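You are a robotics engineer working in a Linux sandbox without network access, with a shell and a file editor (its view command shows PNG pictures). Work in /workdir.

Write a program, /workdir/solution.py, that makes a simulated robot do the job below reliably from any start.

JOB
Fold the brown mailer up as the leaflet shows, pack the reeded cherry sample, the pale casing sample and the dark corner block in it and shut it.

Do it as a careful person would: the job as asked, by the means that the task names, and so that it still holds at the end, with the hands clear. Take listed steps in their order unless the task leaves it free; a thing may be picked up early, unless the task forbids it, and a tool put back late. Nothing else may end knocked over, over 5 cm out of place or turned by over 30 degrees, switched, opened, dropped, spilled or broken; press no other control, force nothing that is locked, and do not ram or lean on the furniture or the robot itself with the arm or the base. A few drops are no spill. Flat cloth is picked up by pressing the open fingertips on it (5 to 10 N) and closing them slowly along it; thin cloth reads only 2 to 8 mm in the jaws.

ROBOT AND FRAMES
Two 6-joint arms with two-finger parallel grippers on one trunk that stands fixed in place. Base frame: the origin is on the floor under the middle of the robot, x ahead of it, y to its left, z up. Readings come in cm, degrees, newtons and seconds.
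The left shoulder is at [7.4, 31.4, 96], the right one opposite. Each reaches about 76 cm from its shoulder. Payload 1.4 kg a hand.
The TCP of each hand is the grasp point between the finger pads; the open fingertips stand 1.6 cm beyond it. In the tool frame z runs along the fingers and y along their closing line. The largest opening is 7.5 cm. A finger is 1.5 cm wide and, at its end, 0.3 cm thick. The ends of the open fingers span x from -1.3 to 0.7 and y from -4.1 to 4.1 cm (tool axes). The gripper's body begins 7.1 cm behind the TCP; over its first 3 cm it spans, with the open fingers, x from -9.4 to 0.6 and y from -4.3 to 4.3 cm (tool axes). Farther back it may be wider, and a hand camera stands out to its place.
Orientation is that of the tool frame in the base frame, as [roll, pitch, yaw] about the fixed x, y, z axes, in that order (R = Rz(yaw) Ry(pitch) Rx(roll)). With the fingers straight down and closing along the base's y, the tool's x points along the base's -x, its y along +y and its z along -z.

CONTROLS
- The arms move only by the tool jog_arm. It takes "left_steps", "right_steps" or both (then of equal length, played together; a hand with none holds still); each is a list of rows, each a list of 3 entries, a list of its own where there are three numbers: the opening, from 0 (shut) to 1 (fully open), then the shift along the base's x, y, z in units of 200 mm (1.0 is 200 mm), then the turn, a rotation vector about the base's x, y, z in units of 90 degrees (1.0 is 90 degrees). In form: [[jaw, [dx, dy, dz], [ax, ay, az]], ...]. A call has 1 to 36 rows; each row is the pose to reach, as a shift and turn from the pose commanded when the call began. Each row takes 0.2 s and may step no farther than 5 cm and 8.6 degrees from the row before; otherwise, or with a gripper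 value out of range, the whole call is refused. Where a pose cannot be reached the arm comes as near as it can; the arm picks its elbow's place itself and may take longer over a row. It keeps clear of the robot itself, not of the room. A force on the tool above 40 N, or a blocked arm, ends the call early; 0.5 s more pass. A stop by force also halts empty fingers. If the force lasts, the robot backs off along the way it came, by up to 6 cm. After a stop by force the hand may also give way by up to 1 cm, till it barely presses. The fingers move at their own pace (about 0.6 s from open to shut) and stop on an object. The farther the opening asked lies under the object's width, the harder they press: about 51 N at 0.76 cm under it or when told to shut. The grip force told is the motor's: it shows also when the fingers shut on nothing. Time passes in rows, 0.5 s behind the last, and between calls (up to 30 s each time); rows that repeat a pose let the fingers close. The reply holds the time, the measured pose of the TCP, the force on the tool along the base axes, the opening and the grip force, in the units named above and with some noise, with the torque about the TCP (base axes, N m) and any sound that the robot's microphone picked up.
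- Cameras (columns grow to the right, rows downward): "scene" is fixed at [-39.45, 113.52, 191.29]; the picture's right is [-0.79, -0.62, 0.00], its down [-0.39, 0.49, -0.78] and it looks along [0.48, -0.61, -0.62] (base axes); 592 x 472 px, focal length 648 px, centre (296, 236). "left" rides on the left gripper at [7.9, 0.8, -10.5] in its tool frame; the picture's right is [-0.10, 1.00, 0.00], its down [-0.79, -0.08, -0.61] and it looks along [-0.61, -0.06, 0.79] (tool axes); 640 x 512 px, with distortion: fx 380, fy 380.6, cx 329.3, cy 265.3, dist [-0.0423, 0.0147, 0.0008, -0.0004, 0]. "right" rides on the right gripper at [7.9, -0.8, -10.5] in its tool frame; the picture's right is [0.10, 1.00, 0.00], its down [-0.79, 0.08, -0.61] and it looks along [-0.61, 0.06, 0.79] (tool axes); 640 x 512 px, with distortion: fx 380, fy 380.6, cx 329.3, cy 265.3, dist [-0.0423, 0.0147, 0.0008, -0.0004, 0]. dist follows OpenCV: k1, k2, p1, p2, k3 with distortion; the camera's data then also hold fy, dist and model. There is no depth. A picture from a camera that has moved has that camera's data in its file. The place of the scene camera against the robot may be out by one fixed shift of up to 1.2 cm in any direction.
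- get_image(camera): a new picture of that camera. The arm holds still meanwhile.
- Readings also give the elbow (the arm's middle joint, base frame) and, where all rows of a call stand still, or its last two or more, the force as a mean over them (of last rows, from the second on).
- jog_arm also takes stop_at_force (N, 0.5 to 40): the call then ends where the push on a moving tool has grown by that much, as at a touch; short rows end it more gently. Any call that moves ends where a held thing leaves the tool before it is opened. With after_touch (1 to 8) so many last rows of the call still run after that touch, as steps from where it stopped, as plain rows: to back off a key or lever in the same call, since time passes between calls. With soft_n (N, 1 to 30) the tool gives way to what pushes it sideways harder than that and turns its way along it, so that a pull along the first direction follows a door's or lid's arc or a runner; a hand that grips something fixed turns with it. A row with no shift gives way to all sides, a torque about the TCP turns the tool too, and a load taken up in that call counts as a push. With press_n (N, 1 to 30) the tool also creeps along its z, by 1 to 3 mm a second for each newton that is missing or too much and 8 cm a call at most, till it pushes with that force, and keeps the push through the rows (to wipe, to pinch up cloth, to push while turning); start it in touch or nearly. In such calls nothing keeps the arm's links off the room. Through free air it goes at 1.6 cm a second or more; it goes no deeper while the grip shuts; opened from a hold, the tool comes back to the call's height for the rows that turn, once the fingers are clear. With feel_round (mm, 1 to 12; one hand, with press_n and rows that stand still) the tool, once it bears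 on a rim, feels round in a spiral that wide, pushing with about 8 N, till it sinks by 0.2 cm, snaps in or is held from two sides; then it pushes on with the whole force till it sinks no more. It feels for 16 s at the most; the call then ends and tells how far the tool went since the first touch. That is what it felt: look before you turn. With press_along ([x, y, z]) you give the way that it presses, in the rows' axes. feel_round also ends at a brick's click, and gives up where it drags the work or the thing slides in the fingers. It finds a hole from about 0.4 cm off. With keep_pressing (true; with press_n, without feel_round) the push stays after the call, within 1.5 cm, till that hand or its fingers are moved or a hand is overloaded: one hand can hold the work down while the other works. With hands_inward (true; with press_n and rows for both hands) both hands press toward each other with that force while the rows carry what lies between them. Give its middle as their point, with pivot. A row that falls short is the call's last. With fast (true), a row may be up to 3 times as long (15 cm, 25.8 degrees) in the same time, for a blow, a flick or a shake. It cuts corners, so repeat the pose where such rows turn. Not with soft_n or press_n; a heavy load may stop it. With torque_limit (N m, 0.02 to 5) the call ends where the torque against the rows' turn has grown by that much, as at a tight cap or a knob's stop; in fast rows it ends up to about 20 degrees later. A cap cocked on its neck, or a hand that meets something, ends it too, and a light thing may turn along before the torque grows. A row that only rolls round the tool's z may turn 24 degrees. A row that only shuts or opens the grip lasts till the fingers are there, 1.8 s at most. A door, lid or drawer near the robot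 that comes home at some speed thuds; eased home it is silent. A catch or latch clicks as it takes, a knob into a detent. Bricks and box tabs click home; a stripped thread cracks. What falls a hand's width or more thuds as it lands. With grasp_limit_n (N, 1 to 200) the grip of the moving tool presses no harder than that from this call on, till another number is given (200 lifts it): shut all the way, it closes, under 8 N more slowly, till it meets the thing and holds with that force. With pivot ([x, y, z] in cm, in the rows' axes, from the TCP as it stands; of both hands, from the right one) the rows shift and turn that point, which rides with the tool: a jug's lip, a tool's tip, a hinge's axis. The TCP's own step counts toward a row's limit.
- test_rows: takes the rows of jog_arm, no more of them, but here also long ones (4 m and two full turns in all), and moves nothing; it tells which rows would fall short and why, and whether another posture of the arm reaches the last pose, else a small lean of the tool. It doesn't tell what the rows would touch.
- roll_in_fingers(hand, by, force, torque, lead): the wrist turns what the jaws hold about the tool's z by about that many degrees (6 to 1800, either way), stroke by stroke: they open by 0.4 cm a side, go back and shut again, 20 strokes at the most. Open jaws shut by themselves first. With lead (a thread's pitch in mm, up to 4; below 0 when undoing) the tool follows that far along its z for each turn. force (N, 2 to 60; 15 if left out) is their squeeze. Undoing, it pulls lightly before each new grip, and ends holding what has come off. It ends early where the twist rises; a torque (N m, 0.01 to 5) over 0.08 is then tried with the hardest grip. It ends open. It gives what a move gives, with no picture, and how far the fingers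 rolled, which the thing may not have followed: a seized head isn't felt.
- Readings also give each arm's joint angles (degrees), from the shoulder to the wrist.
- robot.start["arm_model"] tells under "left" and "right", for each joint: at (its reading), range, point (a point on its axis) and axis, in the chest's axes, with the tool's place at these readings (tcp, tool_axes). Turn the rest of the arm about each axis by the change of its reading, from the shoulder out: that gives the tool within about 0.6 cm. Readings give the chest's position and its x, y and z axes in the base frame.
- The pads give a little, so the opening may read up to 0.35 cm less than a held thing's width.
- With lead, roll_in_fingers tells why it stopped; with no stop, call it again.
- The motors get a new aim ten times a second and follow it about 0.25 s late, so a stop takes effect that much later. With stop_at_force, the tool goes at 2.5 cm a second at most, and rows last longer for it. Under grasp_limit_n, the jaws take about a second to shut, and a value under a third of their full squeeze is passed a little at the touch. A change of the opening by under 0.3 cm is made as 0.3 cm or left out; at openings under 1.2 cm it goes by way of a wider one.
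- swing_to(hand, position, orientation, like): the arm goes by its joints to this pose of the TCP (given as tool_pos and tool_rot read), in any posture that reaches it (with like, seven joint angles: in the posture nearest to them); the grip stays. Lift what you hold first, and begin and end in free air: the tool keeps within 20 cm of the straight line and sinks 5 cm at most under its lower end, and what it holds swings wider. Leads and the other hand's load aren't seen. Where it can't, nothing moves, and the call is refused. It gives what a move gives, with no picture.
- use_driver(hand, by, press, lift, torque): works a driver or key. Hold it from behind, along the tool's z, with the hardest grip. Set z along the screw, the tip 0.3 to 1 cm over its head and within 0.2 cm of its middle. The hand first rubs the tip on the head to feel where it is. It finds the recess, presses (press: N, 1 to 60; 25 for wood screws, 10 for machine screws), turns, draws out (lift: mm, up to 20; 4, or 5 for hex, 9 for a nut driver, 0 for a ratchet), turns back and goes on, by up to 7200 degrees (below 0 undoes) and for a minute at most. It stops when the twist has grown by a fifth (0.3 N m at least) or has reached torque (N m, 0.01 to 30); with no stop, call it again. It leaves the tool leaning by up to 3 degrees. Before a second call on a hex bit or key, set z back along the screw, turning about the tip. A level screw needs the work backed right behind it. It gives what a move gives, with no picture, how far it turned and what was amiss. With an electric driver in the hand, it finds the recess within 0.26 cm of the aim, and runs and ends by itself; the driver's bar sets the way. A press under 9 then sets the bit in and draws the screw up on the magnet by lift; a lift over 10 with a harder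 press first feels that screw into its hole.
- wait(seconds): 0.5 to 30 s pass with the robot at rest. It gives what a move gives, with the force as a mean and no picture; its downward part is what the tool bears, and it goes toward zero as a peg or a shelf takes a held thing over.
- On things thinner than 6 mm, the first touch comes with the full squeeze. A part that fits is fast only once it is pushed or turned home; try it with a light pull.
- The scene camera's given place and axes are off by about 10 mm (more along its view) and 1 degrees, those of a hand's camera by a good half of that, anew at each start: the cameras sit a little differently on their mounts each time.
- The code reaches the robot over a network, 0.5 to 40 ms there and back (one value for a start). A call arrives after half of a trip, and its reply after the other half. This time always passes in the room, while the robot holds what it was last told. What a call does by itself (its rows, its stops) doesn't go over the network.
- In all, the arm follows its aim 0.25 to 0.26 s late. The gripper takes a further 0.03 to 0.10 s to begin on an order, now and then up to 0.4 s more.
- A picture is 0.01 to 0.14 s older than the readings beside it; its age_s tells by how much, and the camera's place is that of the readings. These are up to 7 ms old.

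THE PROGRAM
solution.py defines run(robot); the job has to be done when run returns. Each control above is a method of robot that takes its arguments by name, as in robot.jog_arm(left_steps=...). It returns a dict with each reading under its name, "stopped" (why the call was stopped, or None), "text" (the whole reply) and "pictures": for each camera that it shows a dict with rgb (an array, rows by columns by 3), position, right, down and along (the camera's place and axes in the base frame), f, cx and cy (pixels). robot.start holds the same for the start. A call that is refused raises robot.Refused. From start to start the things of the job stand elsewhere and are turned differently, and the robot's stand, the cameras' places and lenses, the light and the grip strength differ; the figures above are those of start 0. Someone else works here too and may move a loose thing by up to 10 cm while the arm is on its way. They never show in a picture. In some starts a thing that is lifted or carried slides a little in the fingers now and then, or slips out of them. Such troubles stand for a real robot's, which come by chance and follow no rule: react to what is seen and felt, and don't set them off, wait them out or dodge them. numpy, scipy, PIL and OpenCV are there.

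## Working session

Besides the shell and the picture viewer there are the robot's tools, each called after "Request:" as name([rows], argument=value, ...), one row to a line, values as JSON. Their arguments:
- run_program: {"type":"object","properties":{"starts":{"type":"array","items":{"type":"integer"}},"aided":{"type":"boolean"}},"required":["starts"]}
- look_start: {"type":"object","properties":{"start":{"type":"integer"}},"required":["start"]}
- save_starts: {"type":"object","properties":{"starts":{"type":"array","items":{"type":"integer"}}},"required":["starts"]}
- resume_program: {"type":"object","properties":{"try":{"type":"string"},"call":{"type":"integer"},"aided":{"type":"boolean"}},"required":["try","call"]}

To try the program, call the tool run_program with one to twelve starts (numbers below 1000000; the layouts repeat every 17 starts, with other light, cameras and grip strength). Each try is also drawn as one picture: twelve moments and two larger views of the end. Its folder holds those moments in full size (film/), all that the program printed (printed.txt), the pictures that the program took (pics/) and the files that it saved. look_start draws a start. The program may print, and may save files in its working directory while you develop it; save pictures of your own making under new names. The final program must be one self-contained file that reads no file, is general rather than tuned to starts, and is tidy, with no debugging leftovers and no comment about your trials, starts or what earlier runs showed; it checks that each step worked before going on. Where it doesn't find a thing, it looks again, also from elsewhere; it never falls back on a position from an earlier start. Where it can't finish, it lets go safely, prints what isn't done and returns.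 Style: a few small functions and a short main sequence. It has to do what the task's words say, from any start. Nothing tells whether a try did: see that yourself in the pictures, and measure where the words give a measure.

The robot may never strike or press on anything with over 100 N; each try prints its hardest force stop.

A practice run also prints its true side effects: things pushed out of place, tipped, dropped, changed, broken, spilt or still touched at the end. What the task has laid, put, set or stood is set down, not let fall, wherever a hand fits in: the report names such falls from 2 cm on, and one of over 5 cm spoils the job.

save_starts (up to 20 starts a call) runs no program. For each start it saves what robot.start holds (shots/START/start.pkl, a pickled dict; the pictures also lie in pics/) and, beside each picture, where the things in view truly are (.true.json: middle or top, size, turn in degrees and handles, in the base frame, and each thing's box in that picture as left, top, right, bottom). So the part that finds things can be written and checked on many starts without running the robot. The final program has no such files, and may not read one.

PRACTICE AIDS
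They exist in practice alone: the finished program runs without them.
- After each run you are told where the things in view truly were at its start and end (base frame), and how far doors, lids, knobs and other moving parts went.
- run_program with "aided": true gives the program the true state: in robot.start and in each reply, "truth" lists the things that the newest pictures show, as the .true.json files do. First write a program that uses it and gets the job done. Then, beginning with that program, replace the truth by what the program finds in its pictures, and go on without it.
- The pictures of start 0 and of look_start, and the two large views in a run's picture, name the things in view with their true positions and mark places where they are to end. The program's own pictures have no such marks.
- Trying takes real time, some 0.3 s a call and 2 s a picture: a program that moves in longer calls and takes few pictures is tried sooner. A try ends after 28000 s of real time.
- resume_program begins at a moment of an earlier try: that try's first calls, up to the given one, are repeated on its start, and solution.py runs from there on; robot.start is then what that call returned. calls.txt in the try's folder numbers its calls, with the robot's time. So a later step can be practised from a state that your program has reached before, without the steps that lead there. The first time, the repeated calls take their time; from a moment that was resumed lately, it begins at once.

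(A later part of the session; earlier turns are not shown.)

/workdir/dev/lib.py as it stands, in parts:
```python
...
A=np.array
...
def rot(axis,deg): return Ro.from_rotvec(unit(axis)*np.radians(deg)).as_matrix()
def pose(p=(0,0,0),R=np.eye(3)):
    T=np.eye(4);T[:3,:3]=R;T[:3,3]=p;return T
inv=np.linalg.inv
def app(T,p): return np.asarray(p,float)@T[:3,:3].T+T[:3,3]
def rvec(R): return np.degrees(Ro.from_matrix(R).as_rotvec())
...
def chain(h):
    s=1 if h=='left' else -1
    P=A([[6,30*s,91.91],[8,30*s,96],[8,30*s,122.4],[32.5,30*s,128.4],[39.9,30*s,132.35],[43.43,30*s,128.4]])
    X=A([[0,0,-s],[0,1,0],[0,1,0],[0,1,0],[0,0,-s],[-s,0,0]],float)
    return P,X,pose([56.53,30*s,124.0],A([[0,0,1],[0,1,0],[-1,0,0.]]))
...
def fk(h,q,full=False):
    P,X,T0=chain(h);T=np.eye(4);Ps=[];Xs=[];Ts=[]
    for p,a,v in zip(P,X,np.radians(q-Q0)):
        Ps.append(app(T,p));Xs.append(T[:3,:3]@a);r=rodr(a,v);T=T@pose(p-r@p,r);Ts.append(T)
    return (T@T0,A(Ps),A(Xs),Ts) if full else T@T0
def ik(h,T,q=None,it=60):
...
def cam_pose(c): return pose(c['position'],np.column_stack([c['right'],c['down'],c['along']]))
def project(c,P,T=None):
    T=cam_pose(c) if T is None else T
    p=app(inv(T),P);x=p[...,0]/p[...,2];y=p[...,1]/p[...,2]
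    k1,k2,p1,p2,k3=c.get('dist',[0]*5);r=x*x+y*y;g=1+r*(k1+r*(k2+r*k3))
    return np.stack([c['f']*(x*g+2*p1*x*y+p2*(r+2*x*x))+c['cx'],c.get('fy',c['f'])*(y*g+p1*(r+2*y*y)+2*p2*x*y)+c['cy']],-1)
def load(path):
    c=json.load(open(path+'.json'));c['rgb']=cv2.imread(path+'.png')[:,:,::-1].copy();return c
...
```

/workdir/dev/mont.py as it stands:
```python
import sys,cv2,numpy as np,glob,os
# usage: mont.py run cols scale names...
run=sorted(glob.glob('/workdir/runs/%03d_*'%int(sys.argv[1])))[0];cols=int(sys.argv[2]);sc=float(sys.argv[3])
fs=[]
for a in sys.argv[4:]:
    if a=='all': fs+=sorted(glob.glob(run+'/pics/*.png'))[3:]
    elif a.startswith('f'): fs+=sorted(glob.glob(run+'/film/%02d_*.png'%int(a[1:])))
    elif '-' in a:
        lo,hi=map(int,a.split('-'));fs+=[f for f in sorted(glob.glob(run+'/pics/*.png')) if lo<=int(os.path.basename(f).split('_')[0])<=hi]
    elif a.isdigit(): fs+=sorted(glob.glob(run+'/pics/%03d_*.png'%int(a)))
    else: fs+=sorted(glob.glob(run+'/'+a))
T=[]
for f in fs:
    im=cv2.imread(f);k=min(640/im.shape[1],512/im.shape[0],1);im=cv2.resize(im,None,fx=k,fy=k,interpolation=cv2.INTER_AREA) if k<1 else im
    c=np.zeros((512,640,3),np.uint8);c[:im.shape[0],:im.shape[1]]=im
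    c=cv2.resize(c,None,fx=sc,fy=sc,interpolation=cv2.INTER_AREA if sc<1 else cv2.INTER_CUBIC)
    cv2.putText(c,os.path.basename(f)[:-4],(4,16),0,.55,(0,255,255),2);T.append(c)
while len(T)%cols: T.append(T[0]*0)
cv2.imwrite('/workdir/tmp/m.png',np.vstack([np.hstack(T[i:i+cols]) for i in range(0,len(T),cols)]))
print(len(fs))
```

```bash
cd /workdir; sed -i "s|run=sorted(glob.glob('/workdir/runs/%03d_\*'%int(sys.argv\[1\])))\[0\]|rn=sys.argv[1].split(':');run=sorted(glob.glob('/workdir/runs/%03d_%s'%(int(rn[0]),'start'+rn[1] if len(rn)>1 else '*')))[0]|" dev/mont.py; python3 dev/mont.py 6:16 6 0.45 1-75; cat > tmp/fkfit.py <<'E'
import sys; sys.path.insert(0,'/workdir/dev')
from lib import *
import lib
from scipy.optimize import least_squares
for run in ('006_start16','006_start13'):
  L=pickle.load(open(f'runs/{run}/log.pkl','rb'))
  for h in H:
    D={tuple(l['st'][h+'_joint angles']):l['meas'][h] for l in L}
    E=[]
    for q,T in D.items():
        F=fk(h,np.delete(A(q),2));d=inv(F)@T;E.append(np.r_[d[:3,3],rvec(d[:3,:3]),T[:3,3]-F[:3,3]])
    print(run,h,np.mean(E,0),np.std(E,0))
L=pickle.load(open(f'runs/006_start16/log.pkl','rb'))
h='left';qp=None
for l in L[1:60]:
    q=np.delete(A(l['st'][h+'_joint angles']),2)
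    if qp is not None and np.abs(q-qp).max()>.01:
        qc,e=ik(h,l['cmd'][h],q);qm,e=ik(h,l['meas'][h],q);print(l['n'],'move',np.round(qc-qcp),'err',qm-qc)
        qcp=qc
    if qp is None: qcp=q
    qp=q
E
python3 tmp/fkfit.py
```

```text
24
006_start16 left [ 2.35  1.77 -3.05 -6.89 10.1   0.    2.01  1.5   0.66] [ 4.52  5.5   3.49 21.84 19.03  0.04  5.68  6.36  1.2 ]
006_start16 right [ 1.13 -0.44 -1.85  1.29  4.78 -0.    0.66 -0.65  0.36] [ 3.44  5.34  2.45 20.22 13.59  0.06  4.04  5.74  0.99]
006_start13 left [ 2.31  2.34 -3.1  -9.34 10.26 -0.    4.11  2.47  0.73] [ 4.54  5.14  3.9  21.09 19.44  0.05  6.32  4.16  1.38]
006_start13 right [ 2.82 -1.69 -2.99  6.91 11.78 -0.01  1.67 -0.9   0.85] [ 4.05  5.17  3.41 21.08 16.58  0.05  3.87  7.33  1.2 ]
2 move [ 67.  53. -40.  -4.  11.  15.] err [-0.21 -1.56  1.74 -1.29 -0.21  0.42]
4 move [ 16. -21.  16. -22.  -8. 108.] err [-0.34  0.73 -0.04  0.12  0.25 -0.19]
6 move [-26.   8.  -1.  -2.  21.  -9.] err [-0.01 -0.95  0.69 -0.55 -0.73  0.16]
8 move [  9.  -5.   0.  25.  -6. -34.] err [-0.41  0.5   0.13 -0.8   0.69  0.17]
10 move [ 0. -0.  2. -1. -1. -1.] err [-0.16  0.31  0.42 -0.09  0.43  0.56]
11 move [-0. -2.  3. -3.  0.  0.] err [-0.12  0.69 -0.28  0.6   0.03  0.3 ]
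12 move [-1. -2.  2. -1.  2.  0.] err [ 0.19  0.51 -0.07  0.44 -0.46 -0.07]
13 move [ 1.  2. -4.  4.  1. -0.] err [-0.18 -1.09  0.6  -0.42 -0.59 -0.06]
15 move [ 12.  -0.   2. -24. -39. -93.] err [-0.24  0.96 -0.66  0.79  0.16  0.55]
17 move [ 10.  10. -11.  18.  10.  38.] err [-0.14 -0.84  0.36 -0.06 -0.42 -0.16]
19 move [ -9.   9. -10.   6.  15.  96.] err [ 0.16  1.01 -0.52  0.53 -0.34 -0.66]
21 move [-14. -23.  30. -28.   3.  -7.] err [ 0.16  0.89 -0.32  0.5  -0.22  0.23]
23 move [-3. -2.  3. -2.  2. -2.] err [ 0.42  0.72 -0.04  0.05 -0.56  0.41]
24 move [-1.  0. -0. -0.  2. -1.] err [ 0.27  0.26  0.39 -0.13 -0.57  0.54]
25 move [ 0. -1. -1.  3. -0. -2.] err [ 0.17  0.92  0.6  -0.6  -0.26  0.51]
26 move [-3.  4. -4.  1.  2. -4.] err [ 0.39 -0.97  0.33 -0.28 -0.65  0.52]
28 move [ 20.  13. -21.  25. -21.  -2.] err [-0.23 -0.99  0.98 -0.8   0.42  0.13]
30 move [  18.  -18.   34.  -31.  -26. -120.] err [-0.23  0.96 -0.81  0.8  -0.11  0.72]
32 move [-31.  18. -40.  27.  65. 100.] err [ 13.79   9.02 -19.78  11.12 -31.51 -47.79]
34 move [ 4.  5. -9.  6. -5. 22.] err [ 10.2    4.18 -11.95   4.64 -27.02 -68.86]
36 move [-1. -8. 15. -6.  2. -1.] err [ 10.74   2.69  -8.71  10.35 -26.95 -67.57]
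37 move [ 0. -6.  8. -5.  0.  2.] err [ 10.63   3.36  -9.17  11.79 -27.22 -68.55]
38 move [ 0. -3.  5. -3. -0. -0.] err [ 10.7    2.19  -7.47  11.16 -27.06 -67.93]
39 move [ 0. -2.  1.  1. -1.  1.] err [ 10.83   3.1   -8.2   10.74 -26.48 -67.91]
41 move [  3.   3.   1.  -9. -32.  17.] err [  7.69  16.96 -22.23  23.12 -21.87 -64.99]
43 move [ -2.  -1.  15. -16.   0. -66.] err [ 14.13  -7.25  32.92 -35.09 -28.52 -67.06]
45 move [ 10.  -4.   0.   1.  -0. -40.] err [  5.8  -17.57  55.58 -62.97 -10.19 -75.63]
47 move [-23.   8.  -7.   1.   8.  88.] err [ 10.14   7.85  -8.26  10.28 -27.51 -65.77]
49 move [ 0. -0. -1.  0. -2. -1.] err [  9.94   8.06  -7.77  10.18 -27.06 -65.05]
50 move [-0.  0. -1.  2. -2. -0.] err [ 10.01   8.56  -7.8    9.49 -26.87 -64.99]
51 move [-1.  2. -1. -1.  1.  1.] err [  9.7    8.41  -8.79  10.45 -27.45 -65.84]
52 move [ 0. -1.  2. -3. -1.  0.] err [  9.56   9.49 -10.7   12.   -27.01 -65.66]
54 move [ 11. -19.  10.   2.  14.   6.] err [ 11.31   7.03 -10.99  15.59 -28.31 -66.12]
56 move [  2.  11. -11.   1.  -8. -11.] err [ 12.13   3.11  -1.53   7.7  -29.18 -63.17]
58 move [  -3.   -8.   21.  -16.    1. -148.] err [ -4.25  -8.83  43.29 -61.06   6.38 -36.17]
```

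View /workdir/tmp/m.png

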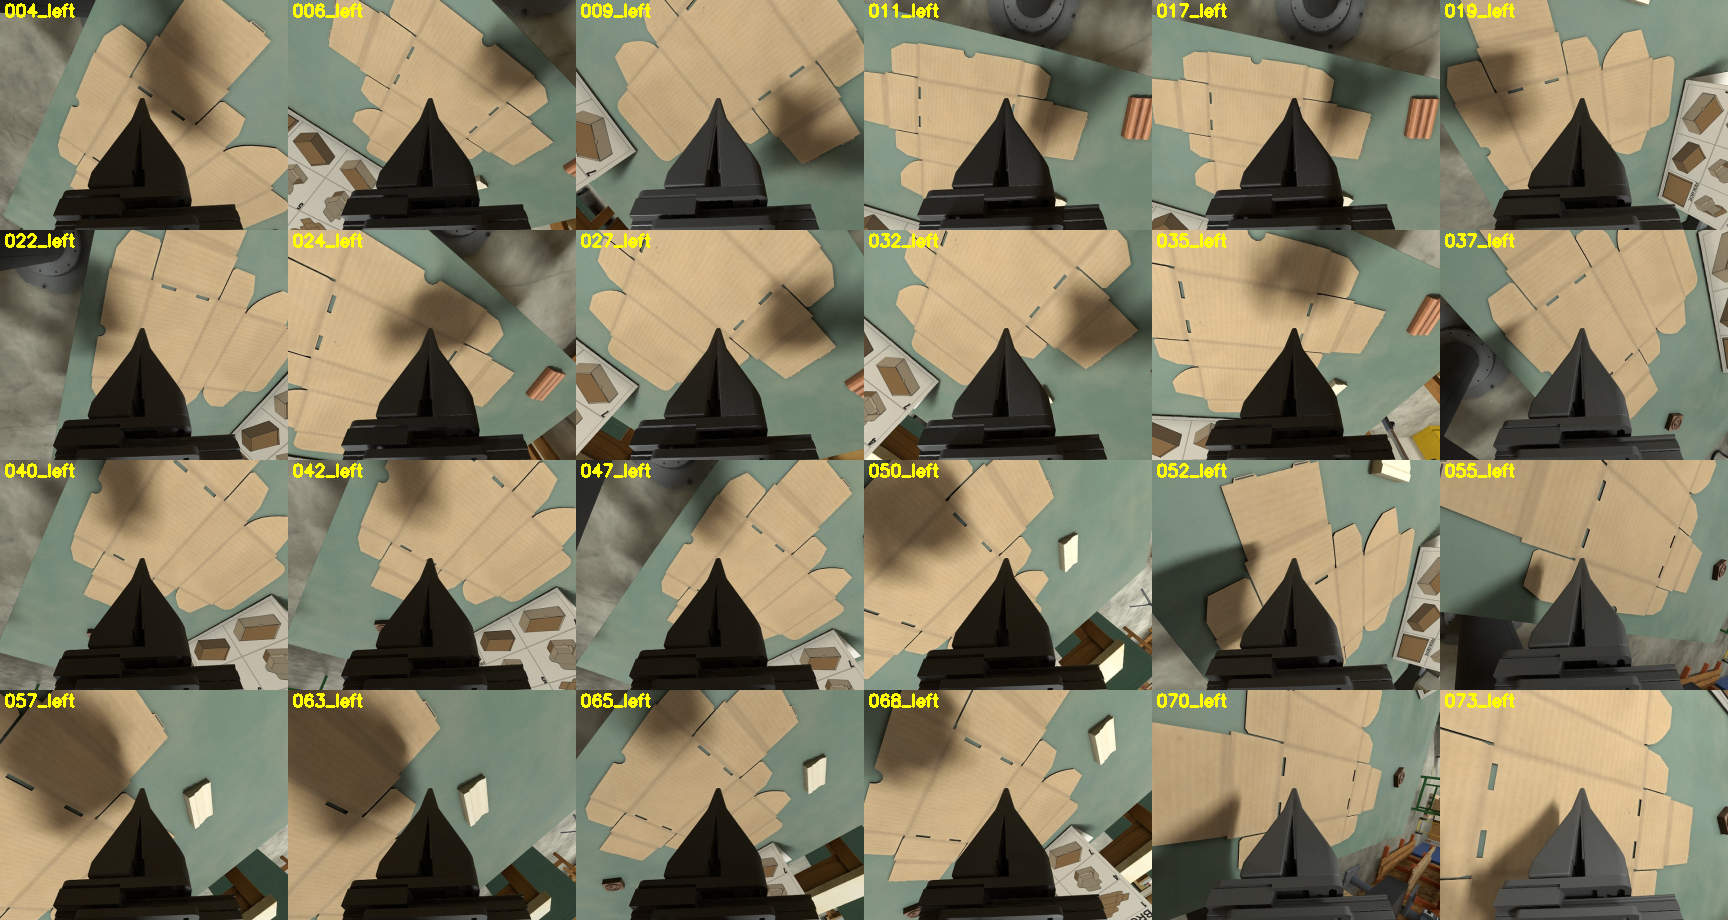

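```bash
cd /workdir; sed -i 's/\[0,0,-s\],\[-s,0,0\]\],float/[0,0,s],[-s,0,0]],float/' dev/lib.py; python3 tmp/fkfit.py | head -34; python3 - <<'E'
import pickle
L=pickle.load(open('/workdir/runs/006_start16/log.pkl','rb'))
for k,v in L[33]['st'].items():
    if k!='arm_model': print(k,v)
E
```

```text
006_start16 left [-0.   -0.    0.   -0.01 -0.    0.   -0.01 -0.01 -0.  ] [0.02 0.03 0.02 0.05 0.06 0.04 0.02 0.02 0.03]
006_start16 right [-0.   -0.   -0.01  0.01 -0.01 -0.    0.    0.    0.01] [0.02 0.03 0.02 0.04 0.05 0.06 0.02 0.02 0.02]
006_start13 left [ 0.    0.01 -0.   -0.02 -0.   -0.01  0.01  0.    0.  ] [0.02 0.02 0.02 0.05 0.05 0.05 0.02 0.02 0.02]
006_start13 right [-0.01 -0.    0.    0.01 -0.   -0.    0.01  0.    0.  ] [0.02 0.02 0.02 0.05 0.05 0.05 0.02 0.02 0.02]
2 move [ 67.  53. -40.  -4. -11.  15.] err [-0.21 -1.53  1.67 -1.25  0.21  0.42]
4 move [ 16. -21.  16. -22.   8. 108.] err [-0.34  0.74 -0.05  0.12 -0.24 -0.19]
6 move [-26.   8.  -1.  -2. -21.  -9.] err [-0.01 -0.93  0.67 -0.53  0.73  0.15]
8 move [  9.  -5.   0.  25.   6. -34.] err [-0.4   0.51  0.12 -0.79 -0.69  0.18]
10 move [ 0. -0.  2. -1.  1. -1.] err [-0.16  0.31  0.41 -0.09 -0.43  0.56]
11 move [-0. -2.  3. -3. -0.  0.] err [-0.12  0.69 -0.27  0.59 -0.04  0.3 ]
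12 move [-1. -2.  2. -1. -2.  0.] err [ 0.19  0.51 -0.06  0.43  0.46 -0.07]
13 move [ 1.  2. -4.  4. -1. -0.] err [-0.18 -1.08  0.58 -0.41  0.59 -0.07]
15 move [ 12.  -0.   2. -24.  39. -93.] err [-0.24  0.96 -0.66  0.78 -0.16  0.54]
17 move [ 10.  10. -12.  18. -10.  38.] err [-0.14 -0.85  0.38 -0.05  0.42 -0.16]
19 move [ -9.   9. -10.   6. -15.  96.] err [ 0.17  1.01 -0.52  0.52  0.35 -0.65]
21 move [-14. -23.  30. -28.  -3.  -7.] err [ 0.16  0.9  -0.33  0.5   0.22  0.23]
23 move [-3. -2.  3. -2. -2. -2.] err [ 0.42  0.73 -0.05  0.05  0.55  0.42]
24 move [-1.  0. -0. -0. -2. -1.] err [ 0.27  0.27  0.38 -0.13  0.57  0.54]
25 move [ 0. -1. -0.  3.  0. -2.] err [ 0.17  0.95  0.57 -0.59  0.25  0.51]
26 move [-3.  4. -4.  1. -2. -4.] err [ 0.39 -0.95  0.3  -0.27  0.66  0.51]
28 move [ 20.  13. -21.  25.  21.  -2.] err [-0.23 -0.98  0.95 -0.78 -0.42  0.13]
30 move [  18.  -18.   33.  -31.   26. -120.] err [-0.24  0.96 -0.81  0.79  0.1   0.71]
32 move [-31.  18. -40.  27. -65. 100.] err [ 13.79   9.05 -19.83  11.15  31.51 -47.8 ]
34 move [ 4.  5. -9.  7.  5. 22.] err [ 10.2    4.18 -11.94   4.63  27.02 -68.87]
36 move [-1. -8. 15. -6. -2. -1.] err [ 10.74   2.69  -8.71  10.35  26.95 -67.57]
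37 move [ 0. -6.  8. -5. -0.  2.] err [ 10.63   3.39  -9.22  11.83  27.24 -68.57]
38 move [ 0. -3.  5. -3.  0. -0.] err [ 10.7    2.2   -7.49  11.18  27.07 -67.95]
39 move [ 0. -2.  1.  1.  1.  1.] err [ 10.84   3.09  -8.2   10.73  26.47 -67.9 ]
41 move [ 3.  3.  1. -9. 32. 17.] err [  7.69  16.95 -22.21  23.12  21.88 -64.99]
43 move [ -2.  -1.  15. -16.  -0. -66.] err [ 14.14  -7.25  32.91 -35.07  28.52 -67.05]
45 move [ 10.  -4.   0.   1.   0. -40.] err [  5.8  -17.57  55.58 -62.97  10.19 -75.63]
47 move [-23.   8.  -7.   1.  -8.  88.] err [ 10.14   7.85  -8.25  10.28  27.52 -65.77]
49 move [ 0. -0. -1.  0.  2. -1.] err [  9.94   8.06  -7.76  10.17  27.07 -65.05]
50 move [-0.  0. -1.  2.  2. -0.] err [ 10.01   8.55  -7.78   9.48  26.88 -64.99]
stopped None
t 41.4
left_tool_pos [36.69, -5.07, 93.45]
left_tool_rot [-179.3, 8.7, 132.7]
left_force [-7.7, 7.9, -6.5]
left_moment [-0.52, -0.49, -0.05]
left_opening 0.0
left_grip_force 44.7
left_joint angles [48.5, 51.5, 0.0, 39.8, 79.9, 89.5, 1.2]
left_elbow [20.98, 12.98, 112.4]
right_tool_pos [23.94, -44.99, 99.72]
right_tool_rot [-179.7, -0.1, 179.9]
right_force [-0.8, 2.0, -1.7]
right_moment [-0.05, 0.01, -0.04]
right_opening 0.0
right_grip_force 43.6
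right_joint angles [-33.7, -0.7, 0.0, 101.4, 79.2, 90.3, -33.6]
right_elbow [7.4, -30.89, 122.39]
chest position [-0.01, -0.01, 95.99]
chest axes [[1.0, 0.0, 0.0], [0.0, 1.0, 0.0], [0.0, 0.0, 1.0]]
left joints allow a turn about the tool's z of [120.0, -120.0]
right joints allow a turn about the tool's z of [160.0, -80.0]
left_mean force [1.41, -3.86, -0.39]
right_mean force [-0.51, 0.47, -0.78]
taken 
left hand out of reach, approached as far as the arm can row 10 (row 10: joint 4 at its end (1 is at the shoulder); short by 0.4 cm and 4.0 degrees)
```

```bash
cd /workdir; cat > dev/vis.py <<'E'
from lib import *
from scipy.optimize import least_squares
from scipy.ndimage import map_coordinates
HALF=[(0,-10.9),(.55,-11.05),(.92,-11.45),(1.05,-11.95),(9.5,-11.95),(9.5,-11.75),(12.3,-11.6),(14.75,-10.1),(14.75,-6.4),(14.35,-5.98),(14.35,-5.78),(16.13,-5.78),(16.13,-5.35),(23,-5.05),(23,-4),(23.25,-3.9),(23.25,-2),(23,-1.9),(23,1.9),(23.25,2),(23.25,3.9),(23,4),(23,5.05),(16.13,5.35),(16.13,5.78),(14.35,5.78),(14.35,5.98),(14.75,6.4),(14.75,10.1),(12.3,11.6),(9.5,11.75),(9.5,12.4),(11,13.1),(12.1,14),(13,15.1),(14.15,17),(14.15,20.4),(8.7,22.15),(8.7,22.93),(8.2,22.93),(8.2,26.5),(7.93,27.5),(7.2,28.23),(6.2,28.5),(0,28.5)]
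SLOT=[(8.9,1.75),(8.9,4.15),(9.4,4.15),(9.4,1.75),(8.9,1.75)]
def samples(step=.5):
    P=[];N=[];S=[];k=0
    for poly in (HALF,SLOT,[(x,-y) for x,y in SLOT[::-1]]):
        for a,b in zip(A(poly[:-1],float),A(poly[1:],float)):
            l=np.linalg.norm(b-a);k+=1
            if l<.55: continue
            d=(b-a)/l;n=max(1,int(l/step))
            for t in (np.arange(n)+.5)/n:
                p=a+d*l*t
                for s in (1,-1): P.append([s*p[0],p[1],.3]);N.append([s*d[1],-d[0],0]);S.append(k)
    return A(P),A(N),A(S)
def cardness(rgb):
    f=rgb.astype(np.float32);g=cv2.GaussianBlur(f,(0,0),2)[::4,::4].reshape(-1,3)
    g=g[g.sum(1)>150];ch=np.log(g[:,0]+1)-np.log(g[:,1]+1);tab=np.median(g[ch<np.percentile(ch,8)],0)
    f=f/tab;return f[...,0]-.5*(f[...,1]+f[...,2]),f.mean(2)
def dT(x): return pose(x[:3],Ro.from_rotvec(np.radians(x[3:6])).as_matrix())
def edges(c,card,lum,T,P,N,r):
    u=project(c,P,T);n=project(c,P+.05*N,T)-u
    t=project(c,P+.05*np.cross([0,0,1],N),T)-u;m=np.stack([t[:,1],-t[:,0]],1);m/=np.linalg.norm(m,axis=1)[:,None];m*=np.sign((m*n).sum(1))[:,None]
    s=np.arange(-r-2,r+2.1,.5);q=u[:,None]+m[:,None]*s[None,:,None]
    v=map_coordinates(card,[q[...,1],q[...,0]],order=1,cval=np.nan);l=map_coordinates(lum,[q[...,1],q[...,0]],order=1,cval=np.nan)
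    g=np.nan_to_num(v[:,:-4]-v[:,4:]);sc=s[2:-2]
    far=np.minimum(np.arange(g.shape[1])+12,len(s)-1);g=g*(np.nan_to_num(l[:,far])>.4)
    k=np.argmax(g*np.exp(-.5*(sc/r)**2),1);k=np.clip(k,1,g.shape[1]-2);i=np.arange(len(P))
    a,b,d=g[i,k-1],g[i,k],g[i,k+1];off=sc[k]+.5*np.clip(.5*(a-d)/np.minimum(a-2*b+d,-1e-6),-1,1)
    ok=(b>.12)&(app(inv(T),P)[:,2]>3)
    return u+m*off[:,None],m,ok
def fit(c,T,P,N,rs=(40,30,20,12,8,5,3,3)):
    card,lum=cardness(c['rgb']);card=cv2.GaussianBlur(card,(0,0),.8)
    for r in rs:
        e,m,ok=edges(c,card,lum,T,P,N,r)
        f=lambda x:np.r_[((project(c,P[ok],T@dT(x))-e[ok])*m[ok]).sum(1),x*(r/8 if r>10 else .02)]
        res=least_squares(f,np.zeros(6),loss='cauchy',f_scale=max(.7,r/6));T=T@dT(res.x)
    return T,e,m,ok,f(res.x)[:-6]
E
cat > tmp/cal1.py <<'E'
import sys; sys.path.insert(0,'/workdir/dev')
from vis import *
import glob,os
P,N,S=samples();out=[]
for run,B in (('006_start16',pose([41.6,-4.5,74],rot([0,0,1],-86))),('006_start13',pose([42.4,-14.4,74],rot([0,0,1],-92)))):
  L=pickle.load(open(f'runs/{run}/log.pkl','rb'))
  idx=[i for i in range(1,len(L)) if L[i]['st']['t']==L[i-1]['st']['t']]
  fs=sorted(glob.glob(f'runs/{run}/pics/*.png'))[3:];assert len(idx)==len(fs)
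  for i,f in zip(idx,fs):
    h=os.path.basename(f)[4:-4];c=load(f[:-4]);T0=inv(B)@cam_pose(c)
    best=None
    for x in ([0,0,0,0,0,0],[0,0,0,4,0,0],[0,0,0,-4,0,0],[0,0,0,0,4,0],[0,0,0,0,-4,0]):
        T,e,m,ok,r=fit(c,T0@dT(A(x,float)),P,N);sc=(np.abs(r)<1.2).sum()
        if best is None or sc>best[0]: best=(sc,T,e,m,ok,r)
        if sc>.75*ok.sum() and sc>100: break
    sc,T,e,m,ok,r=best;d=inv(T0)@T
    out.append(dict(run=run,f=f,h=h,c={k:v for k,v in c.items() if k!='rgb'},T=T,B=B,e=e,m=m,ok=ok,r=r,meas=L[i]['meas'][h],q=np.delete(A(L[i]['st'][h+'_joint angles']),2),i=i))
    if len(out)%6==0: print(f[-13:],sc,ok.sum(),np.median(np.abs(r)).round(2),d[:3,3],rvec(d[:3,:3]))
pickle.dump(out,open('tmp/cal1.pkl','wb'))
E
time python3 tmp/cal1.py
```

```text
/019_left.png 207 209 0.3 [ 1.65 -1.24 -0.06] [ 3.61 -4.14 -2.19]
/037_left.png 202 203 0.21 [ 1.42 -2.04 -0.03] [ 3.04 -4.95 -0.96]
/055_left.png 178 180 0.26 [-0.53 -2.39  0.28] [-1.12 -5.3  -3.39]
/073_left.png 125 126 0.3 [-0.9  -2.41  1.17] [-2.13 -5.21 -2.1 ]
/093_left.png 226 235 0.2 [ 1.76 -0.29 -0.24] [ 5.2  -2.15 -1.84]
113_right.png 211 215 0.36 [-1.32  0.37  1.32] [ 3.53  0.45 -3.64]
130_right.png 143 144 0.35 [-0.36  1.19  1.37] [ 1.79 -2.74 -1.85]
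147_right.png 105 108 0.23 [-0.43 -1.41  0.42] [-0.78  3.63  1.26]
164_right.png 109 110 0.26 [-0.6   0.05  1.81] [ 0.44 -2.   -4.81]
184_right.png 131 131 0.36 [-1.2   0.68  0.97] [ 3.51  2.33 -1.17]
/019_left.png 162 163 0.31 [-0.52  0.02  1.24] [-0.13 -0.99 -0.41]
/037_left.png 182 182 0.26 [0.03 0.07 1.55] [0.14 1.41 1.48]
/054_left.png 211 211 0.18 [ 0.21 -0.05  1.09] [1.48 0.44 1.07]
/072_left.png 226 227 0.2 [ 0.19 -0.05  0.96] [ 1.47 -0.15  0.75]
/092_left.png 202 204 0.25 [-0.21  0.05  1.12] [ 0.56 -1.33  0.12]
112_right.png 259 260 0.3 [-0.61  0.25  0.35] [0.44 1.1  0.31]
129_right.png 199 201 0.24 [-0.59 -0.04  0.43] [0.18 1.06 0.56]
146_right.png 154 158 0.3 [-0.65  0.34  0.31] [1.32 0.48 0.43]
163_right.png 173 178 0.26 [-0.69  0.38  0.05] [ 1.45  0.53 -0.21]
183_right.png 167 170 0.23 [-0.46 -0.05  0.37] [-0.45  0.65  0.01]
real	0m17.722s
user	0m17.217s
sys	0m0.578s
```

```bash
cd /workdir; cat > tmp/cal2.py <<'E'
import sys; sys.path.insert(0,'/workdir/dev')
from vis import *
O=pickle.load(open('tmp/cal1.pkl','rb'));P,N,S=samples()
# per-segment offsets
acc={}
for o in O:
    c=o['c'];u=project(c,P,o['T']);J=((project(c,P+.01*N,o['T'])-u)*o['m']).sum(1)/.01
    r=((o['e']-u)*o['m']).sum(1)
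    for i in np.nonzero(o['ok']&(np.abs(r)<2.5))[0]: acc.setdefault(S[i],[]).append((r[i]/J[i],*P[i,:2]))
print(' '.join(f"({abs(v[0][1]):.1f},{v[0][2]:.1f}):{np.median([x[0] for x in v]):+.2f}" for k,v in sorted(acc.items())))
def grav(h,q):
    T,Pj,X,Ts=fk(h,q,True);s=1 if h=='left' else -1
    ms=[(1,1.5,[8,30*s,109]),(2,1.0,[20,30*s,127]),(3,.45,[37,30*s,131]),(4,.4,[42,30*s,128.4]),(5,.7,[47,30*s,128])]
    tau=np.zeros(6)
    for k,m,p in ms:
        p=app(Ts[k],p)
        for j in range(k+1): tau[j]+=X[j]@np.cross(p-Pj[j],[0,0,-9.81*m])/100
    return tau
for run in ('006_start16','006_start13'):
  L=pickle.load(open(f'runs/{run}/log.pkl','rb'))
  for h in H:
    D=[o for o in O if o['run']==run and o['h']==h]
    for o in D:
        o['qm']=ik(h,o['meas'],o['q'])[0];o['g']=grav(h,o['qm']);o['M']=inv(o['meas'])@cam_pose(o['c'])
        o['dir']=np.sign(o['q']-np.delete(A(L[o['i']-2]['st'][h+'_joint angles']),2))
    def model(x,o,k):
        q=o['qm']+x[:6]
        if k>=1: q=q+x[18:24]*o['g']
        if k>=2: q=q+x[24:30]*o['dir']
        if k>=3: q=q+x[30:36]*(o['qm']-Q0)/57
        return inv(o['B'])@dT(x[12:18])@fk(h,q)@o['M']@dT(x[6:12])
    def res(x,k,raw=False):
        r=[]
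        for o in D:
            d=inv(o['T']@inv(o['M']))@model(x,o,k)@inv(o['M']);r.append(np.r_[d[:3,3],rvec(d[:3,:3])*.25])
        return A(r) if raw else np.r_[np.ravel(r),x[:6]*.01,x[6:12]*.05,x[12:18]*A([.5,.5,3,3,3,.2]),x[18:]*.02]
    print(run,h,'raw',np.sqrt((res(np.zeros(36),0,True)**2).mean(0))/[1,1,1,.25,.25,.25])
    for k in (0,1,2,3):
        x=least_squares(res,np.zeros(36),args=(k,),loss='soft_l1',f_scale=.3).x
        print(k,'rms',np.sqrt((res(x,k,True)**2).mean(0))/[1,1,1,.25,.25,.25],'q',x[:6],'cam',x[6:12],'base',x[12:18])
    print('   g',x[18:24],'dir',x[24:30],'scale',x[30:36])
E
time python3 tmp/cal2.py
```

```text
(0.3,-11.0):-0.05 (1.3,-11.9):+0.00 (9.8,-11.7):-0.01 (12.5,-11.4):+0.00 (14.8,-9.8):+0.01 (14.6,-6.2):+0.02 (14.6,-5.8):+0.01 (16.4,-5.3):+0.04 (23.0,-4.8):-0.03 (23.2,-3.6):-0.05 (23.0,-1.1):-0.04 (23.2,2.3):-0.07 (23.0,4.3):-0.05 (22.7,5.1):+0.05 (15.8,5.8):+0.02 (14.6,6.2):-0.00 (14.8,6.7):-0.00 (14.5,10.2):-0.00 (12.0,11.6):-0.02 (9.5,12.1):-0.12 (9.8,12.5):+0.10 (11.3,13.3):+0.01 (12.3,14.3):-0.02 (13.1,15.3):+0.02 (14.2,17.3):-0.05 (12.4,21.0):+0.01 (8.7,22.5):+0.06 (8.2,23.2):+0.04 (8.1,26.8):+0.01 (7.7,27.7):-0.03 (7.0,28.3):+0.00 (5.9,28.5):+0.01 (8.9,2.0):+0.04 (9.4,3.9):+0.00 (9.4,-2.7):-0.00 (8.9,-3.9):+0.04
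006_start16 left raw [1.32 1.77 1.06 4.21 3.99 1.89]
0 rms [0.12 0.11 0.16 0.22 0.28 0.2 ] q [-2.8   0.93 -0.15  5.63  0.38  1.12] cam [ 0.41  0.07 -0.   -0.53  0.03 -0.06] base [ 0.97  0.54 -0.04 -0.01  0.   -2.76]
1 rms [0.11 0.1  0.15 0.23 0.26 0.18] q [-2.8   0.22 -0.2   5.42  0.38  1.12] cam [ 0.39  0.    0.13 -0.28  0.16  0.02] base [ 0.99  0.55 -0.02 -0.01  0.   -2.8 ]
2 rms [0.07 0.08 0.14 0.23 0.26 0.15] q [-2.75  0.5  -0.69  5.55  0.38  0.9 ] cam [ 0.35  0.04  0.09 -0.34  0.21 -0.01] base [ 0.92  0.53 -0.02 -0.01  0.   -2.61]
3 rms [0.06 0.08 0.13 0.21 0.24 0.16] q [-2.64  3.22 -0.34  4.72  0.41  0.85] cam [ 0.35  0.17 -0.09 -0.44  0.2  -0.09] base [ 0.92  0.48 -0.01 -0.    0.   -2.76]
   g [-0.   -0.36  0.11  0.81 -0.23 -0.33] dir [-0.16 -0.05  0.05  0.02 -0.03  0.  ] scale [-0.35  1.96 -0.65  0.15 -0.71  0.05]
006_start16 right raw [0.8  0.83 1.03 2.82 2.64 1.99]
0 rms [0.13 0.11 0.07 0.25 0.21 0.21] q [-2.73  0.55  0.87  3.11 -1.05 -2.28] cam [ 0.09  0.13  0.67 -0.93 -0.33 -0.26] base [ 0.46  0.03 -0.02 -0.    0.01  2.02]
1 rms [0.11 0.11 0.06 0.23 0.18 0.19] q [-2.71  0.43 -0.64  3.24 -1.07 -2.37] cam [ 0.1   0.04  0.81 -0.77 -0.35 -0.24] base [ 0.45  0.03 -0.01 -0.01  0.    1.92]
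2 rms [0.09 0.08 0.05 0.23 0.19 0.15] q [-2.37  0.88 -1.04  3.49 -1.08 -2.26] cam [ 0.1   0.04  0.83 -0.77 -0.31 -0.31] base [ 0.45 -0.09 -0.01 -0.01  0.    1.63]
3 rms [0.08 0.07 0.05 0.23 0.21 0.17] q [-1.68  2.11 -1.48  3.35 -1.1  -2.24] cam [ 0.09  0.1   0.77 -0.83 -0.31 -0.38] base [ 0.42 -0.13 -0.   -0.01  0.    1.4 ]
   g [-0.   -0.12  0.19  0.6  -0.29 -0.65] dir [-0.13 -0.06  0.01 -0.02 -0.03 -0.  ] scale [-0.79  0.52 -0.08  0.15 -0.46  0.02]
006_start13 left raw [0.55 0.38 0.95 1.33 1.1  0.57]
0 rms [0.07 0.08 0.09 0.15 0.07 0.21] q [-0.43  0.25  0.23  1.    0.61 -0.03] cam [-0.16  0.21  1.01  0.1   0.31  0.4 ] base [ 0.14 -0.    0.01  0.02 -0.01 -0.47]
1 rms [0.07 0.08 0.08 0.14 0.09 0.21] q [-0.52 -0.66  0.59  0.94  0.61 -0.02] cam [-0.15  0.17  1.09  0.12  0.29  0.44] base [ 0.14 -0.08  0.01  0.02 -0.02 -0.54]
2 rms [0.07 0.05 0.07 0.13 0.08 0.15] q [-0.49 -0.47  0.3   0.87  0.68  0.02] cam [-0.16  0.22  0.98  0.1   0.3   0.38] base [ 0.17 -0.03  0.    0.02 -0.02 -0.58]
3 rms [0.06 0.04 0.07 0.13 0.08 0.09] q [ 0.19  0.64 -0.86  1.2   0.71  0.05] cam [-0.15  0.29  0.91  0.06  0.31  0.39] base [ 0.15  0.06  0.    0.01 -0.01 -0.46]
   g [-0.   -0.04  0.17 -0.21 -2.48  0.38] dir [-0.1  -0.04 -0.    0.01  0.05 -0.02] scale [-0.61  0.55  0.   -0.18 -1.77  0.16]
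006_start13 right raw [0.3  0.44 0.3  0.9  0.88 0.36]
0 rms [0.1  0.07 0.06 0.14 0.18 0.18] q [-0.77 -0.15  0.76 -0.39 -1.23 -0.84] cam [-0.48  0.27  0.22  0.45  0.04  0.06] base [ 0.06  0.03  0.01 -0.04 -0.01  0.21]
1 rms [0.08 0.05 0.06 0.12 0.18 0.17] q [-0.8  -0.98  0.14 -0.34 -1.19 -0.84] cam [-0.47  0.21  0.33  0.48  0.06  0.09] base [ 0.07  0.04  0.   -0.03 -0.01  0.26]
2 rms [0.08 0.05 0.05 0.11 0.16 0.12] q [-0.69 -0.54 -0.32 -0.35 -1.19 -0.92] cam [-0.46  0.26  0.27  0.44  0.03  0.12] base [ 0.03  0.05 -0.   -0.02 -0.01  0.14]
3 rms [0.07 0.05 0.05 0.11 0.16 0.11] q [-0.61  0.24 -0.76 -0.27 -1.18 -0.91] cam [-0.46  0.29  0.22  0.48  0.04  0.11] base [ 0.03  0.05 -0.   -0.03 -0.01  0.11]
   g [ 0.   -0.07  0.27  0.27  2.91  0.28] dir [-0.11 -0.05 -0.   -0.   -0.06 -0.05] scale [-0.15  0.81 -0.09 -0.15  1.61  0.02]
real	1m23.984s
user	1m24.048s
sys	0m0.056s
```

```bash
cd /workdir
python3 - <<'E'
import cv2,numpy as np
T=[]
for f,(u,v) in [('runs/006_start16/pics/004_left.png',(320,225)),('runs/006_start13/pics/019_left.png',(320,225)),('runs/006_start16/pics/113_right.png',(325,225)),('runs/004_start16/pics/013_right.png',(220,220)),('runs/004_start16/pics/013_right.png',(440,235))]:
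    im=cv2.imread(f)[v-25:v+45,u-25:u+25];im=(255*(im/255.)**.6).astype(np.uint8);T.append(cv2.resize(im,None,fx=7,fy=7,interpolation=cv2.INTER_NEAREST))
cv2.imwrite('tmp/m.png',np.hstack(T))
E
```

```text
(no output)
```

View /workdir/tmp/m.png

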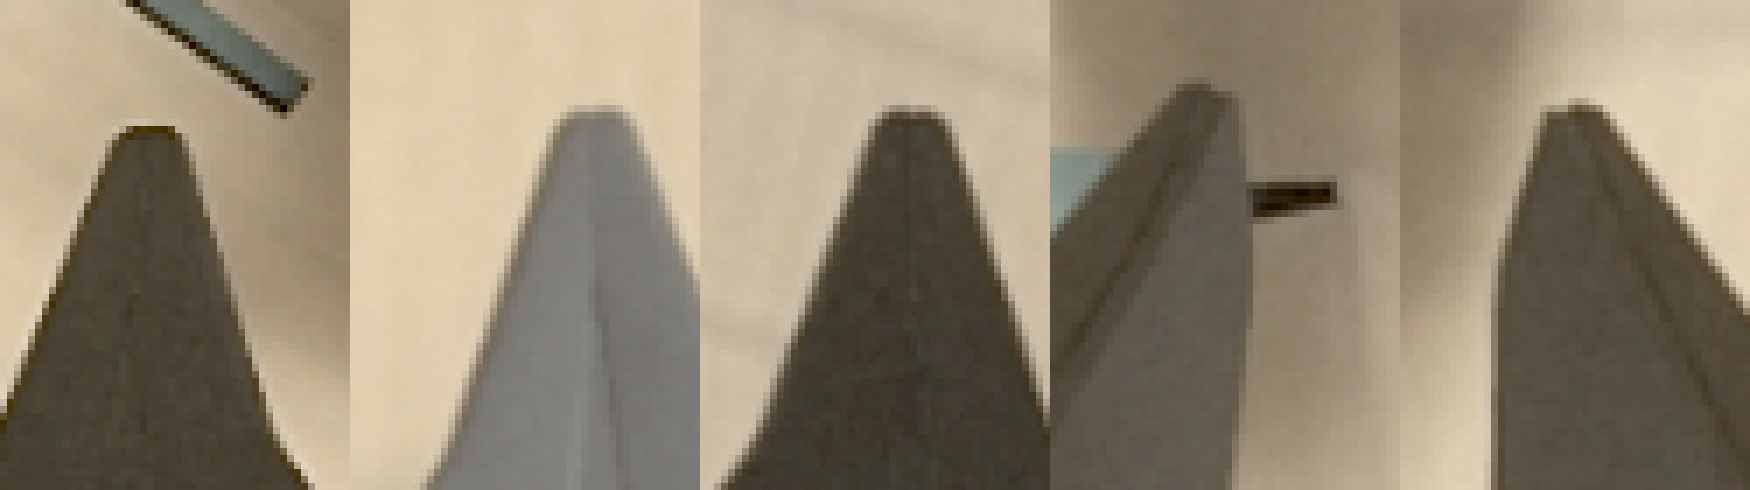

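```bash
cd /workdir; cat >> dev/vis.py <<'E'
def apex(rgb,u,v,r=24):
    """top of a dark finger near (u,v)"""
    u,v=int(u),int(v);g=rgb[v-r:v+r+14,u-r-10:u+r+10].astype(np.float32).mean(2)
    lo=np.percentile(g[-8:],25);hi=np.percentile(g[:12],30)
    if hi<lo*1.5+8: return None
    dark=(g<(lo+hi)/2).astype(np.uint8);dark=cv2.morphologyEx(dark,cv2.MORPH_OPEN,np.ones((3,3),np.uint8))
    n,lab=cv2.connectedComponents(dark);k=np.bincount(lab[-1],minlength=n)[1:]
    if not len(k) or k.max()==0: return None
    m=lab==k.argmax()+1;top=np.nonzero(m.any(1))[0][0]
    if top<4 or top>len(g)-12: return None
    x=int(np.nonzero(m[top+2])[0].mean())
    if x<10 or x>g.shape[1]-11: return None
    w=g[top-3:top+8,x-10:x+11];bg=np.median(w[0]);fg=np.median(w[7:,9:12]);d=np.clip((bg-w)/(bg-fg),0,1);d[d<.12]=0
    if d[0].sum()>1.5 or d[7].sum()>17: return None
    return A([u-r-10+x-10+(d[3:7].sum(0)@np.arange(21))/d[3:7].sum(),v-r+top-3+6.5-d[:7,8:13].mean(1).sum()])
E
cat > tmp/tips.py <<'E'
import sys; sys.path.insert(0,'/workdir/dev')
from vis import *
import glob
for h,us in (('left',((232,230),(440,215))),('right',((217,212),(440,228)))):
  for i in range(17):
    c=load(f'shots/{i}/pics/000_{h}');print(h,i,[apex(c['rgb'],*u) for u in us])
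  for run in ('006_start16','006_start13'):
    a=[apex(load(f[:-4])['rgb'],322,220) for f in sorted(glob.glob(f'runs/{run}/pics/*{h}.png'))[1:]];a=A([x for x in a if x is not None]);print(run,len(a),np.median(a,0),a.std(0))
E
python3 tmp/tips.py | sed 's/array//g'
```

```text
left 0 [([246.53, 231.78]), ([451.2 , 212.25])]
left 1 [([233.11, 226.45]), ([448.74, 209.56])]
left 2 [([226.3 , 231.36]), ([439.85, 213.69])]
left 3 [([228.55, 219.54]), ([437.76, 201.57])]
left 4 [None, ([435.89, 217.49])]
left 5 [([222.37, 247.32]), ([432.82, 230.55])]
left 6 [([237.02, 231.69]), ([448.84, 213.67])]
left 7 [([227.13, 221.71]), None]
left 8 [([215.71, 236.31]), ([429.07, 215.81])]
left 9 [([208.47, 233.29]), ([434.15, 213.36])]
left 10 [None, ([435.15, 201.29])]
left 11 [None, ([429.09, 225.19])]
left 12 [([227.6 , 214.33]), ([421.89, 199.13])]
left 13 [([217.96, 226.54]), ([445.13, 204.71])]
left 14 [([228.22, 230.55]), ([436.19, 211.31])]
left 15 [None, None]
left 16 [([212.82, 226.93]), ([422.78, 209.37])]
006_start16 30 [315.73 217.56] [0.16 0.03]
006_start13 26 [329.53 215.3 ] [0.08 0.04]
right 0 [([210.09, 216.42]), ([436.36, 234.84])]
right 1 [([230.29, 217.96]), ([426.53, 235.27])]
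right 2 [([220.55, 234.26]), ([432.44, 250.67])]
right 3 [([201.25, 198.96]), ([431.99, 214.53])]
right 4 [([230.22, 216.21]), ([435.23, 236.22])]
right 5 [([223.88, 203.77]), ([435.03, 221.64])]
right 6 [([229.05, 227.6 ]), None]
right 7 [([216.91, 210.85]), ([430.1 , 230.64])]
right 8 [([222.92, 219.09]), ([425.76, 236.93])]
right 9 [([235.2 , 214.63]), ([444.84, 231.5 ])]
right 10 [([213.99, 195.15]), ([433.8 , 214.32])]
right 11 [([215.28, 199.58]), None]
right 12 [([222.18, 224.44]), ([433.51, 242.17])]
right 13 [([233.11, 211.1 ]), ([447.97, 227.72])]
right 14 [([218.8 , 199.83]), ([435.48, 219.42])]
right 15 [([231.  , 214.66]), ([448.1, 235.6])]
right 16 [None, ([439.98, 224.75])]
006_start16 28 [329.63 215.23] [0.43 0.05]
006_start13 30 [342.46 219.08] [0.16 0.05]
```

```bash
cd /workdir; cat > tmp/cal3.py <<'E'
import sys; sys.path.insert(0,'/workdir/dev')
from vis import *
O=pickle.load(open('tmp/cal1.pkl','rb'))
c=load('runs/004_start16/pics/003_right');a16=apex(c['rgb'],217,212)
TIP={('006_start16','left'):[(212.82,226.93),(315.73,217.56),(422.78,209.37)],('006_start13','left'):[(217.96,226.54),(329.53,215.3),(445.13,204.71)],
('006_start16','right'):[a16,(329.63,215.23),(439.98,224.75)],('006_start13','right'):[(233.11,211.1),(342.46,219.08),(447.97,227.72)]}
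K=list(TIP);DS=[[o for o in O if (o['run'],o['h'])==k] for k in K]
for D in DS:
    for o in D: o['qm']=ik(o['h'],o['meas'],o['q'])[0]
def one(x,g,D,k):
    h=k[1];M=CAM[h]@dT(x[6:12]);r=[]
    for o in D:
        T=inv(o['B'])@pose(x[12:15])@fk(h,o['qm']+x[:6]);d=inv(o['T']@inv(M))@T;r.append(np.r_[d[:3,3],rvec(d[:3,:3])*.5])
    t=project(D[0]['c'],A([[g[0],-g[2],g[1]],[g[0],0,g[1]],[g[0],g[2],g[1]]]),M)-A(TIP[k])
    return np.r_[np.ravel(r),t.ravel()*.5,x[:6]*.01,x[6:9]*.05,x[9:12]*.05,x[12:]*.02],A(r),t
def res(X): return np.concatenate([one(X[3+15*i:18+15*i],X[:3],DS[i],K[i])[0] for i in range(4)])
sp=np.zeros((len(res(np.r_[.5,1.6,3.85,np.zeros(60)])),63));sp[:,:3]=1;n=0
for i in range(4):
    m=len(DS[i])*6+21;sp[n:n+m,3+15*i:18+15*i]=1;n+=m
X=least_squares(res,np.r_[.5,1.6,3.85,np.zeros(60)],loss='soft_l1',f_scale=.3,jac_sparsity=sp,tr_options=dict(atol=1e-10,btol=1e-10,maxiter=500),max_nfev=15).x
print(X[:3]);cal={}
for i,k in enumerate(K):
    x=X[3+15*i:18+15*i];_,r,t=one(x,X[:3],DS[i],k);print(k,x,r.std(0),t.ravel());cal[int(k[0][-2:]),k[1]]=x
    E=A([(pose(x[12:15])@fk(k[1],o['qm']+x[:6]))[:3,3]-o['meas'][:3,3] for o in DS[i]]);print('  tcp err',E.mean(0),E.std(0))
pickle.dump(cal,open('dev/cal.pkl','wb'))
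E
time python3 tmp/cal3.py
```

```text
[0.45 1.76 4.07]
('006_start16', 'left') [-0.46  1.34  0.81  3.07  0.24  0.53  0.41  0.21 -0.26 -0.29  0.27 -0.18  1.72  0.26  0.32] [0.21 0.14 0.42 0.35 0.29 0.16] [-0.9   0.15 -0.02  0.61  0.18 -0.06]
  tcp err [ 0.72  1.74 -1.05] [0.27 0.22 0.5 ]
('006_start13', 'left') [-0.15  0.43  0.37  0.44  0.5  -0.01 -0.1   0.28  0.76  0.14  0.15  0.35  0.3  -0.04 -0.07] [0.1  0.1  0.08 0.15 0.06 0.09] [ 0.1  -0.24  0.07  0.34 -0.21  0.33]
  tcp err [ 0.24  0.46 -0.53] [0.07 0.05 0.1 ]
('006_start16', 'right') [-0.24  0.96  0.9   1.62 -0.54 -1.15  0.02  0.08  0.62 -0.39  0.16 -0.19  1.27 -0.14  0.29] [0.17 0.15 0.18 0.33 0.22 0.17] [ 0.33 -1.6   0.26  0.07 -0.53  0.77]
  tcp err [ 0.31 -0.92 -0.63] [0.14 0.15 0.28]
('006_start13', 'right') [-0.12  0.07  0.2  -0.04 -0.7  -0.41 -0.47  0.15  0.14  0.24  0.16  0.29  0.12 -0.08 -0.05] [0.12 0.08 0.1  0.12 0.14 0.1 ] [-0.15 -0.62  0.05  0.35  0.06  0.69]
  tcp err [-0.   -0.03 -0.18] [0.03 0.03 0.07]
real	0m11.620s
user	0m11.537s
sys	0m0.102s
```

```bash
cd /workdir; python3 - <<'E'
s=open('tmp/cal3.py').read()
a=s.index("X=least_squares");b=s.index("print(X[:3])")
s=s[:a]+'''X=np.r_[.5,1.6,3.85,np.zeros(60)]
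for it in range(8):
    r=res(X);J=np.zeros((len(r),63))
    for j in range(18):
        d=np.zeros(63);idx=[j] if j<3 else [j+15*i for i in range(4)];d[idx]=1e-3;col=(res(X+d)-r)/1e-3
        for i in idx: J[:,i]=col*sp[:,i]
    w=1/(1+(r/.3)**2)**.25;X=X-np.linalg.lstsq(J*w[:,None],r*w,rcond=None)[0]
'''+s[b:]
open('tmp/cal3.py','w').write(s)
E
time python3 tmp/cal3.py
```

```text
[0.54 1.52 3.95]
('006_start16', 'left') [ 0.06  0.44 -0.06  5.83  0.45  1.25  0.45  0.21 -0.18 -0.49  0.02 -0.22  2.44  0.21 -0.53] [0.12 0.09 0.16 0.1  0.13 0.1 ] [-0.04 -0.15  0.16  0.41 -0.1  -0.17]
  tcp err [ 0.89  1.75 -1.01] [0.32 0.3  0.8 ]
('006_start13', 'left') [ 0.    0.32  0.32  0.88  0.72  0.21 -0.12  0.3   0.91  0.07  0.2   0.48  0.39 -0.03 -0.02] [0.08 0.09 0.08 0.08 0.04 0.11] [-0.09 -0.09  0.08  0.22 -0.03 -0.05]
  tcp err [ 0.2   0.53 -0.4 ] [0.08 0.06 0.13]
('006_start16', 'right') [-0.61  0.09  0.72  3.62 -0.95 -2.68  0.2  -0.01  0.78 -0.9  -0.57  0.3   1.72  0.29 -0.21] [0.12 0.13 0.06 0.12 0.1  0.11] [ 0.   -0.22 -0.02  0.23  0.   -0.18]
  tcp err [ 0.39 -0.99 -0.45] [0.2  0.19 0.39]
('006_start13', 'right') [-0.69 -0.16  0.86 -0.54 -1.19 -1.47 -0.36  0.22  0.26  0.41 -0.2   0.59  0.12  0.13  0.15] [0.1  0.08 0.06 0.07 0.08 0.09] [ 0.04 -0.07 -0.07  0.22  0.04 -0.07]
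  tcp err [-0.05 -0.09 -0.11] [0.1  0.08 0.1 ]
real	0m6.900s
user	0m7.732s
sys	0m0.109s
```

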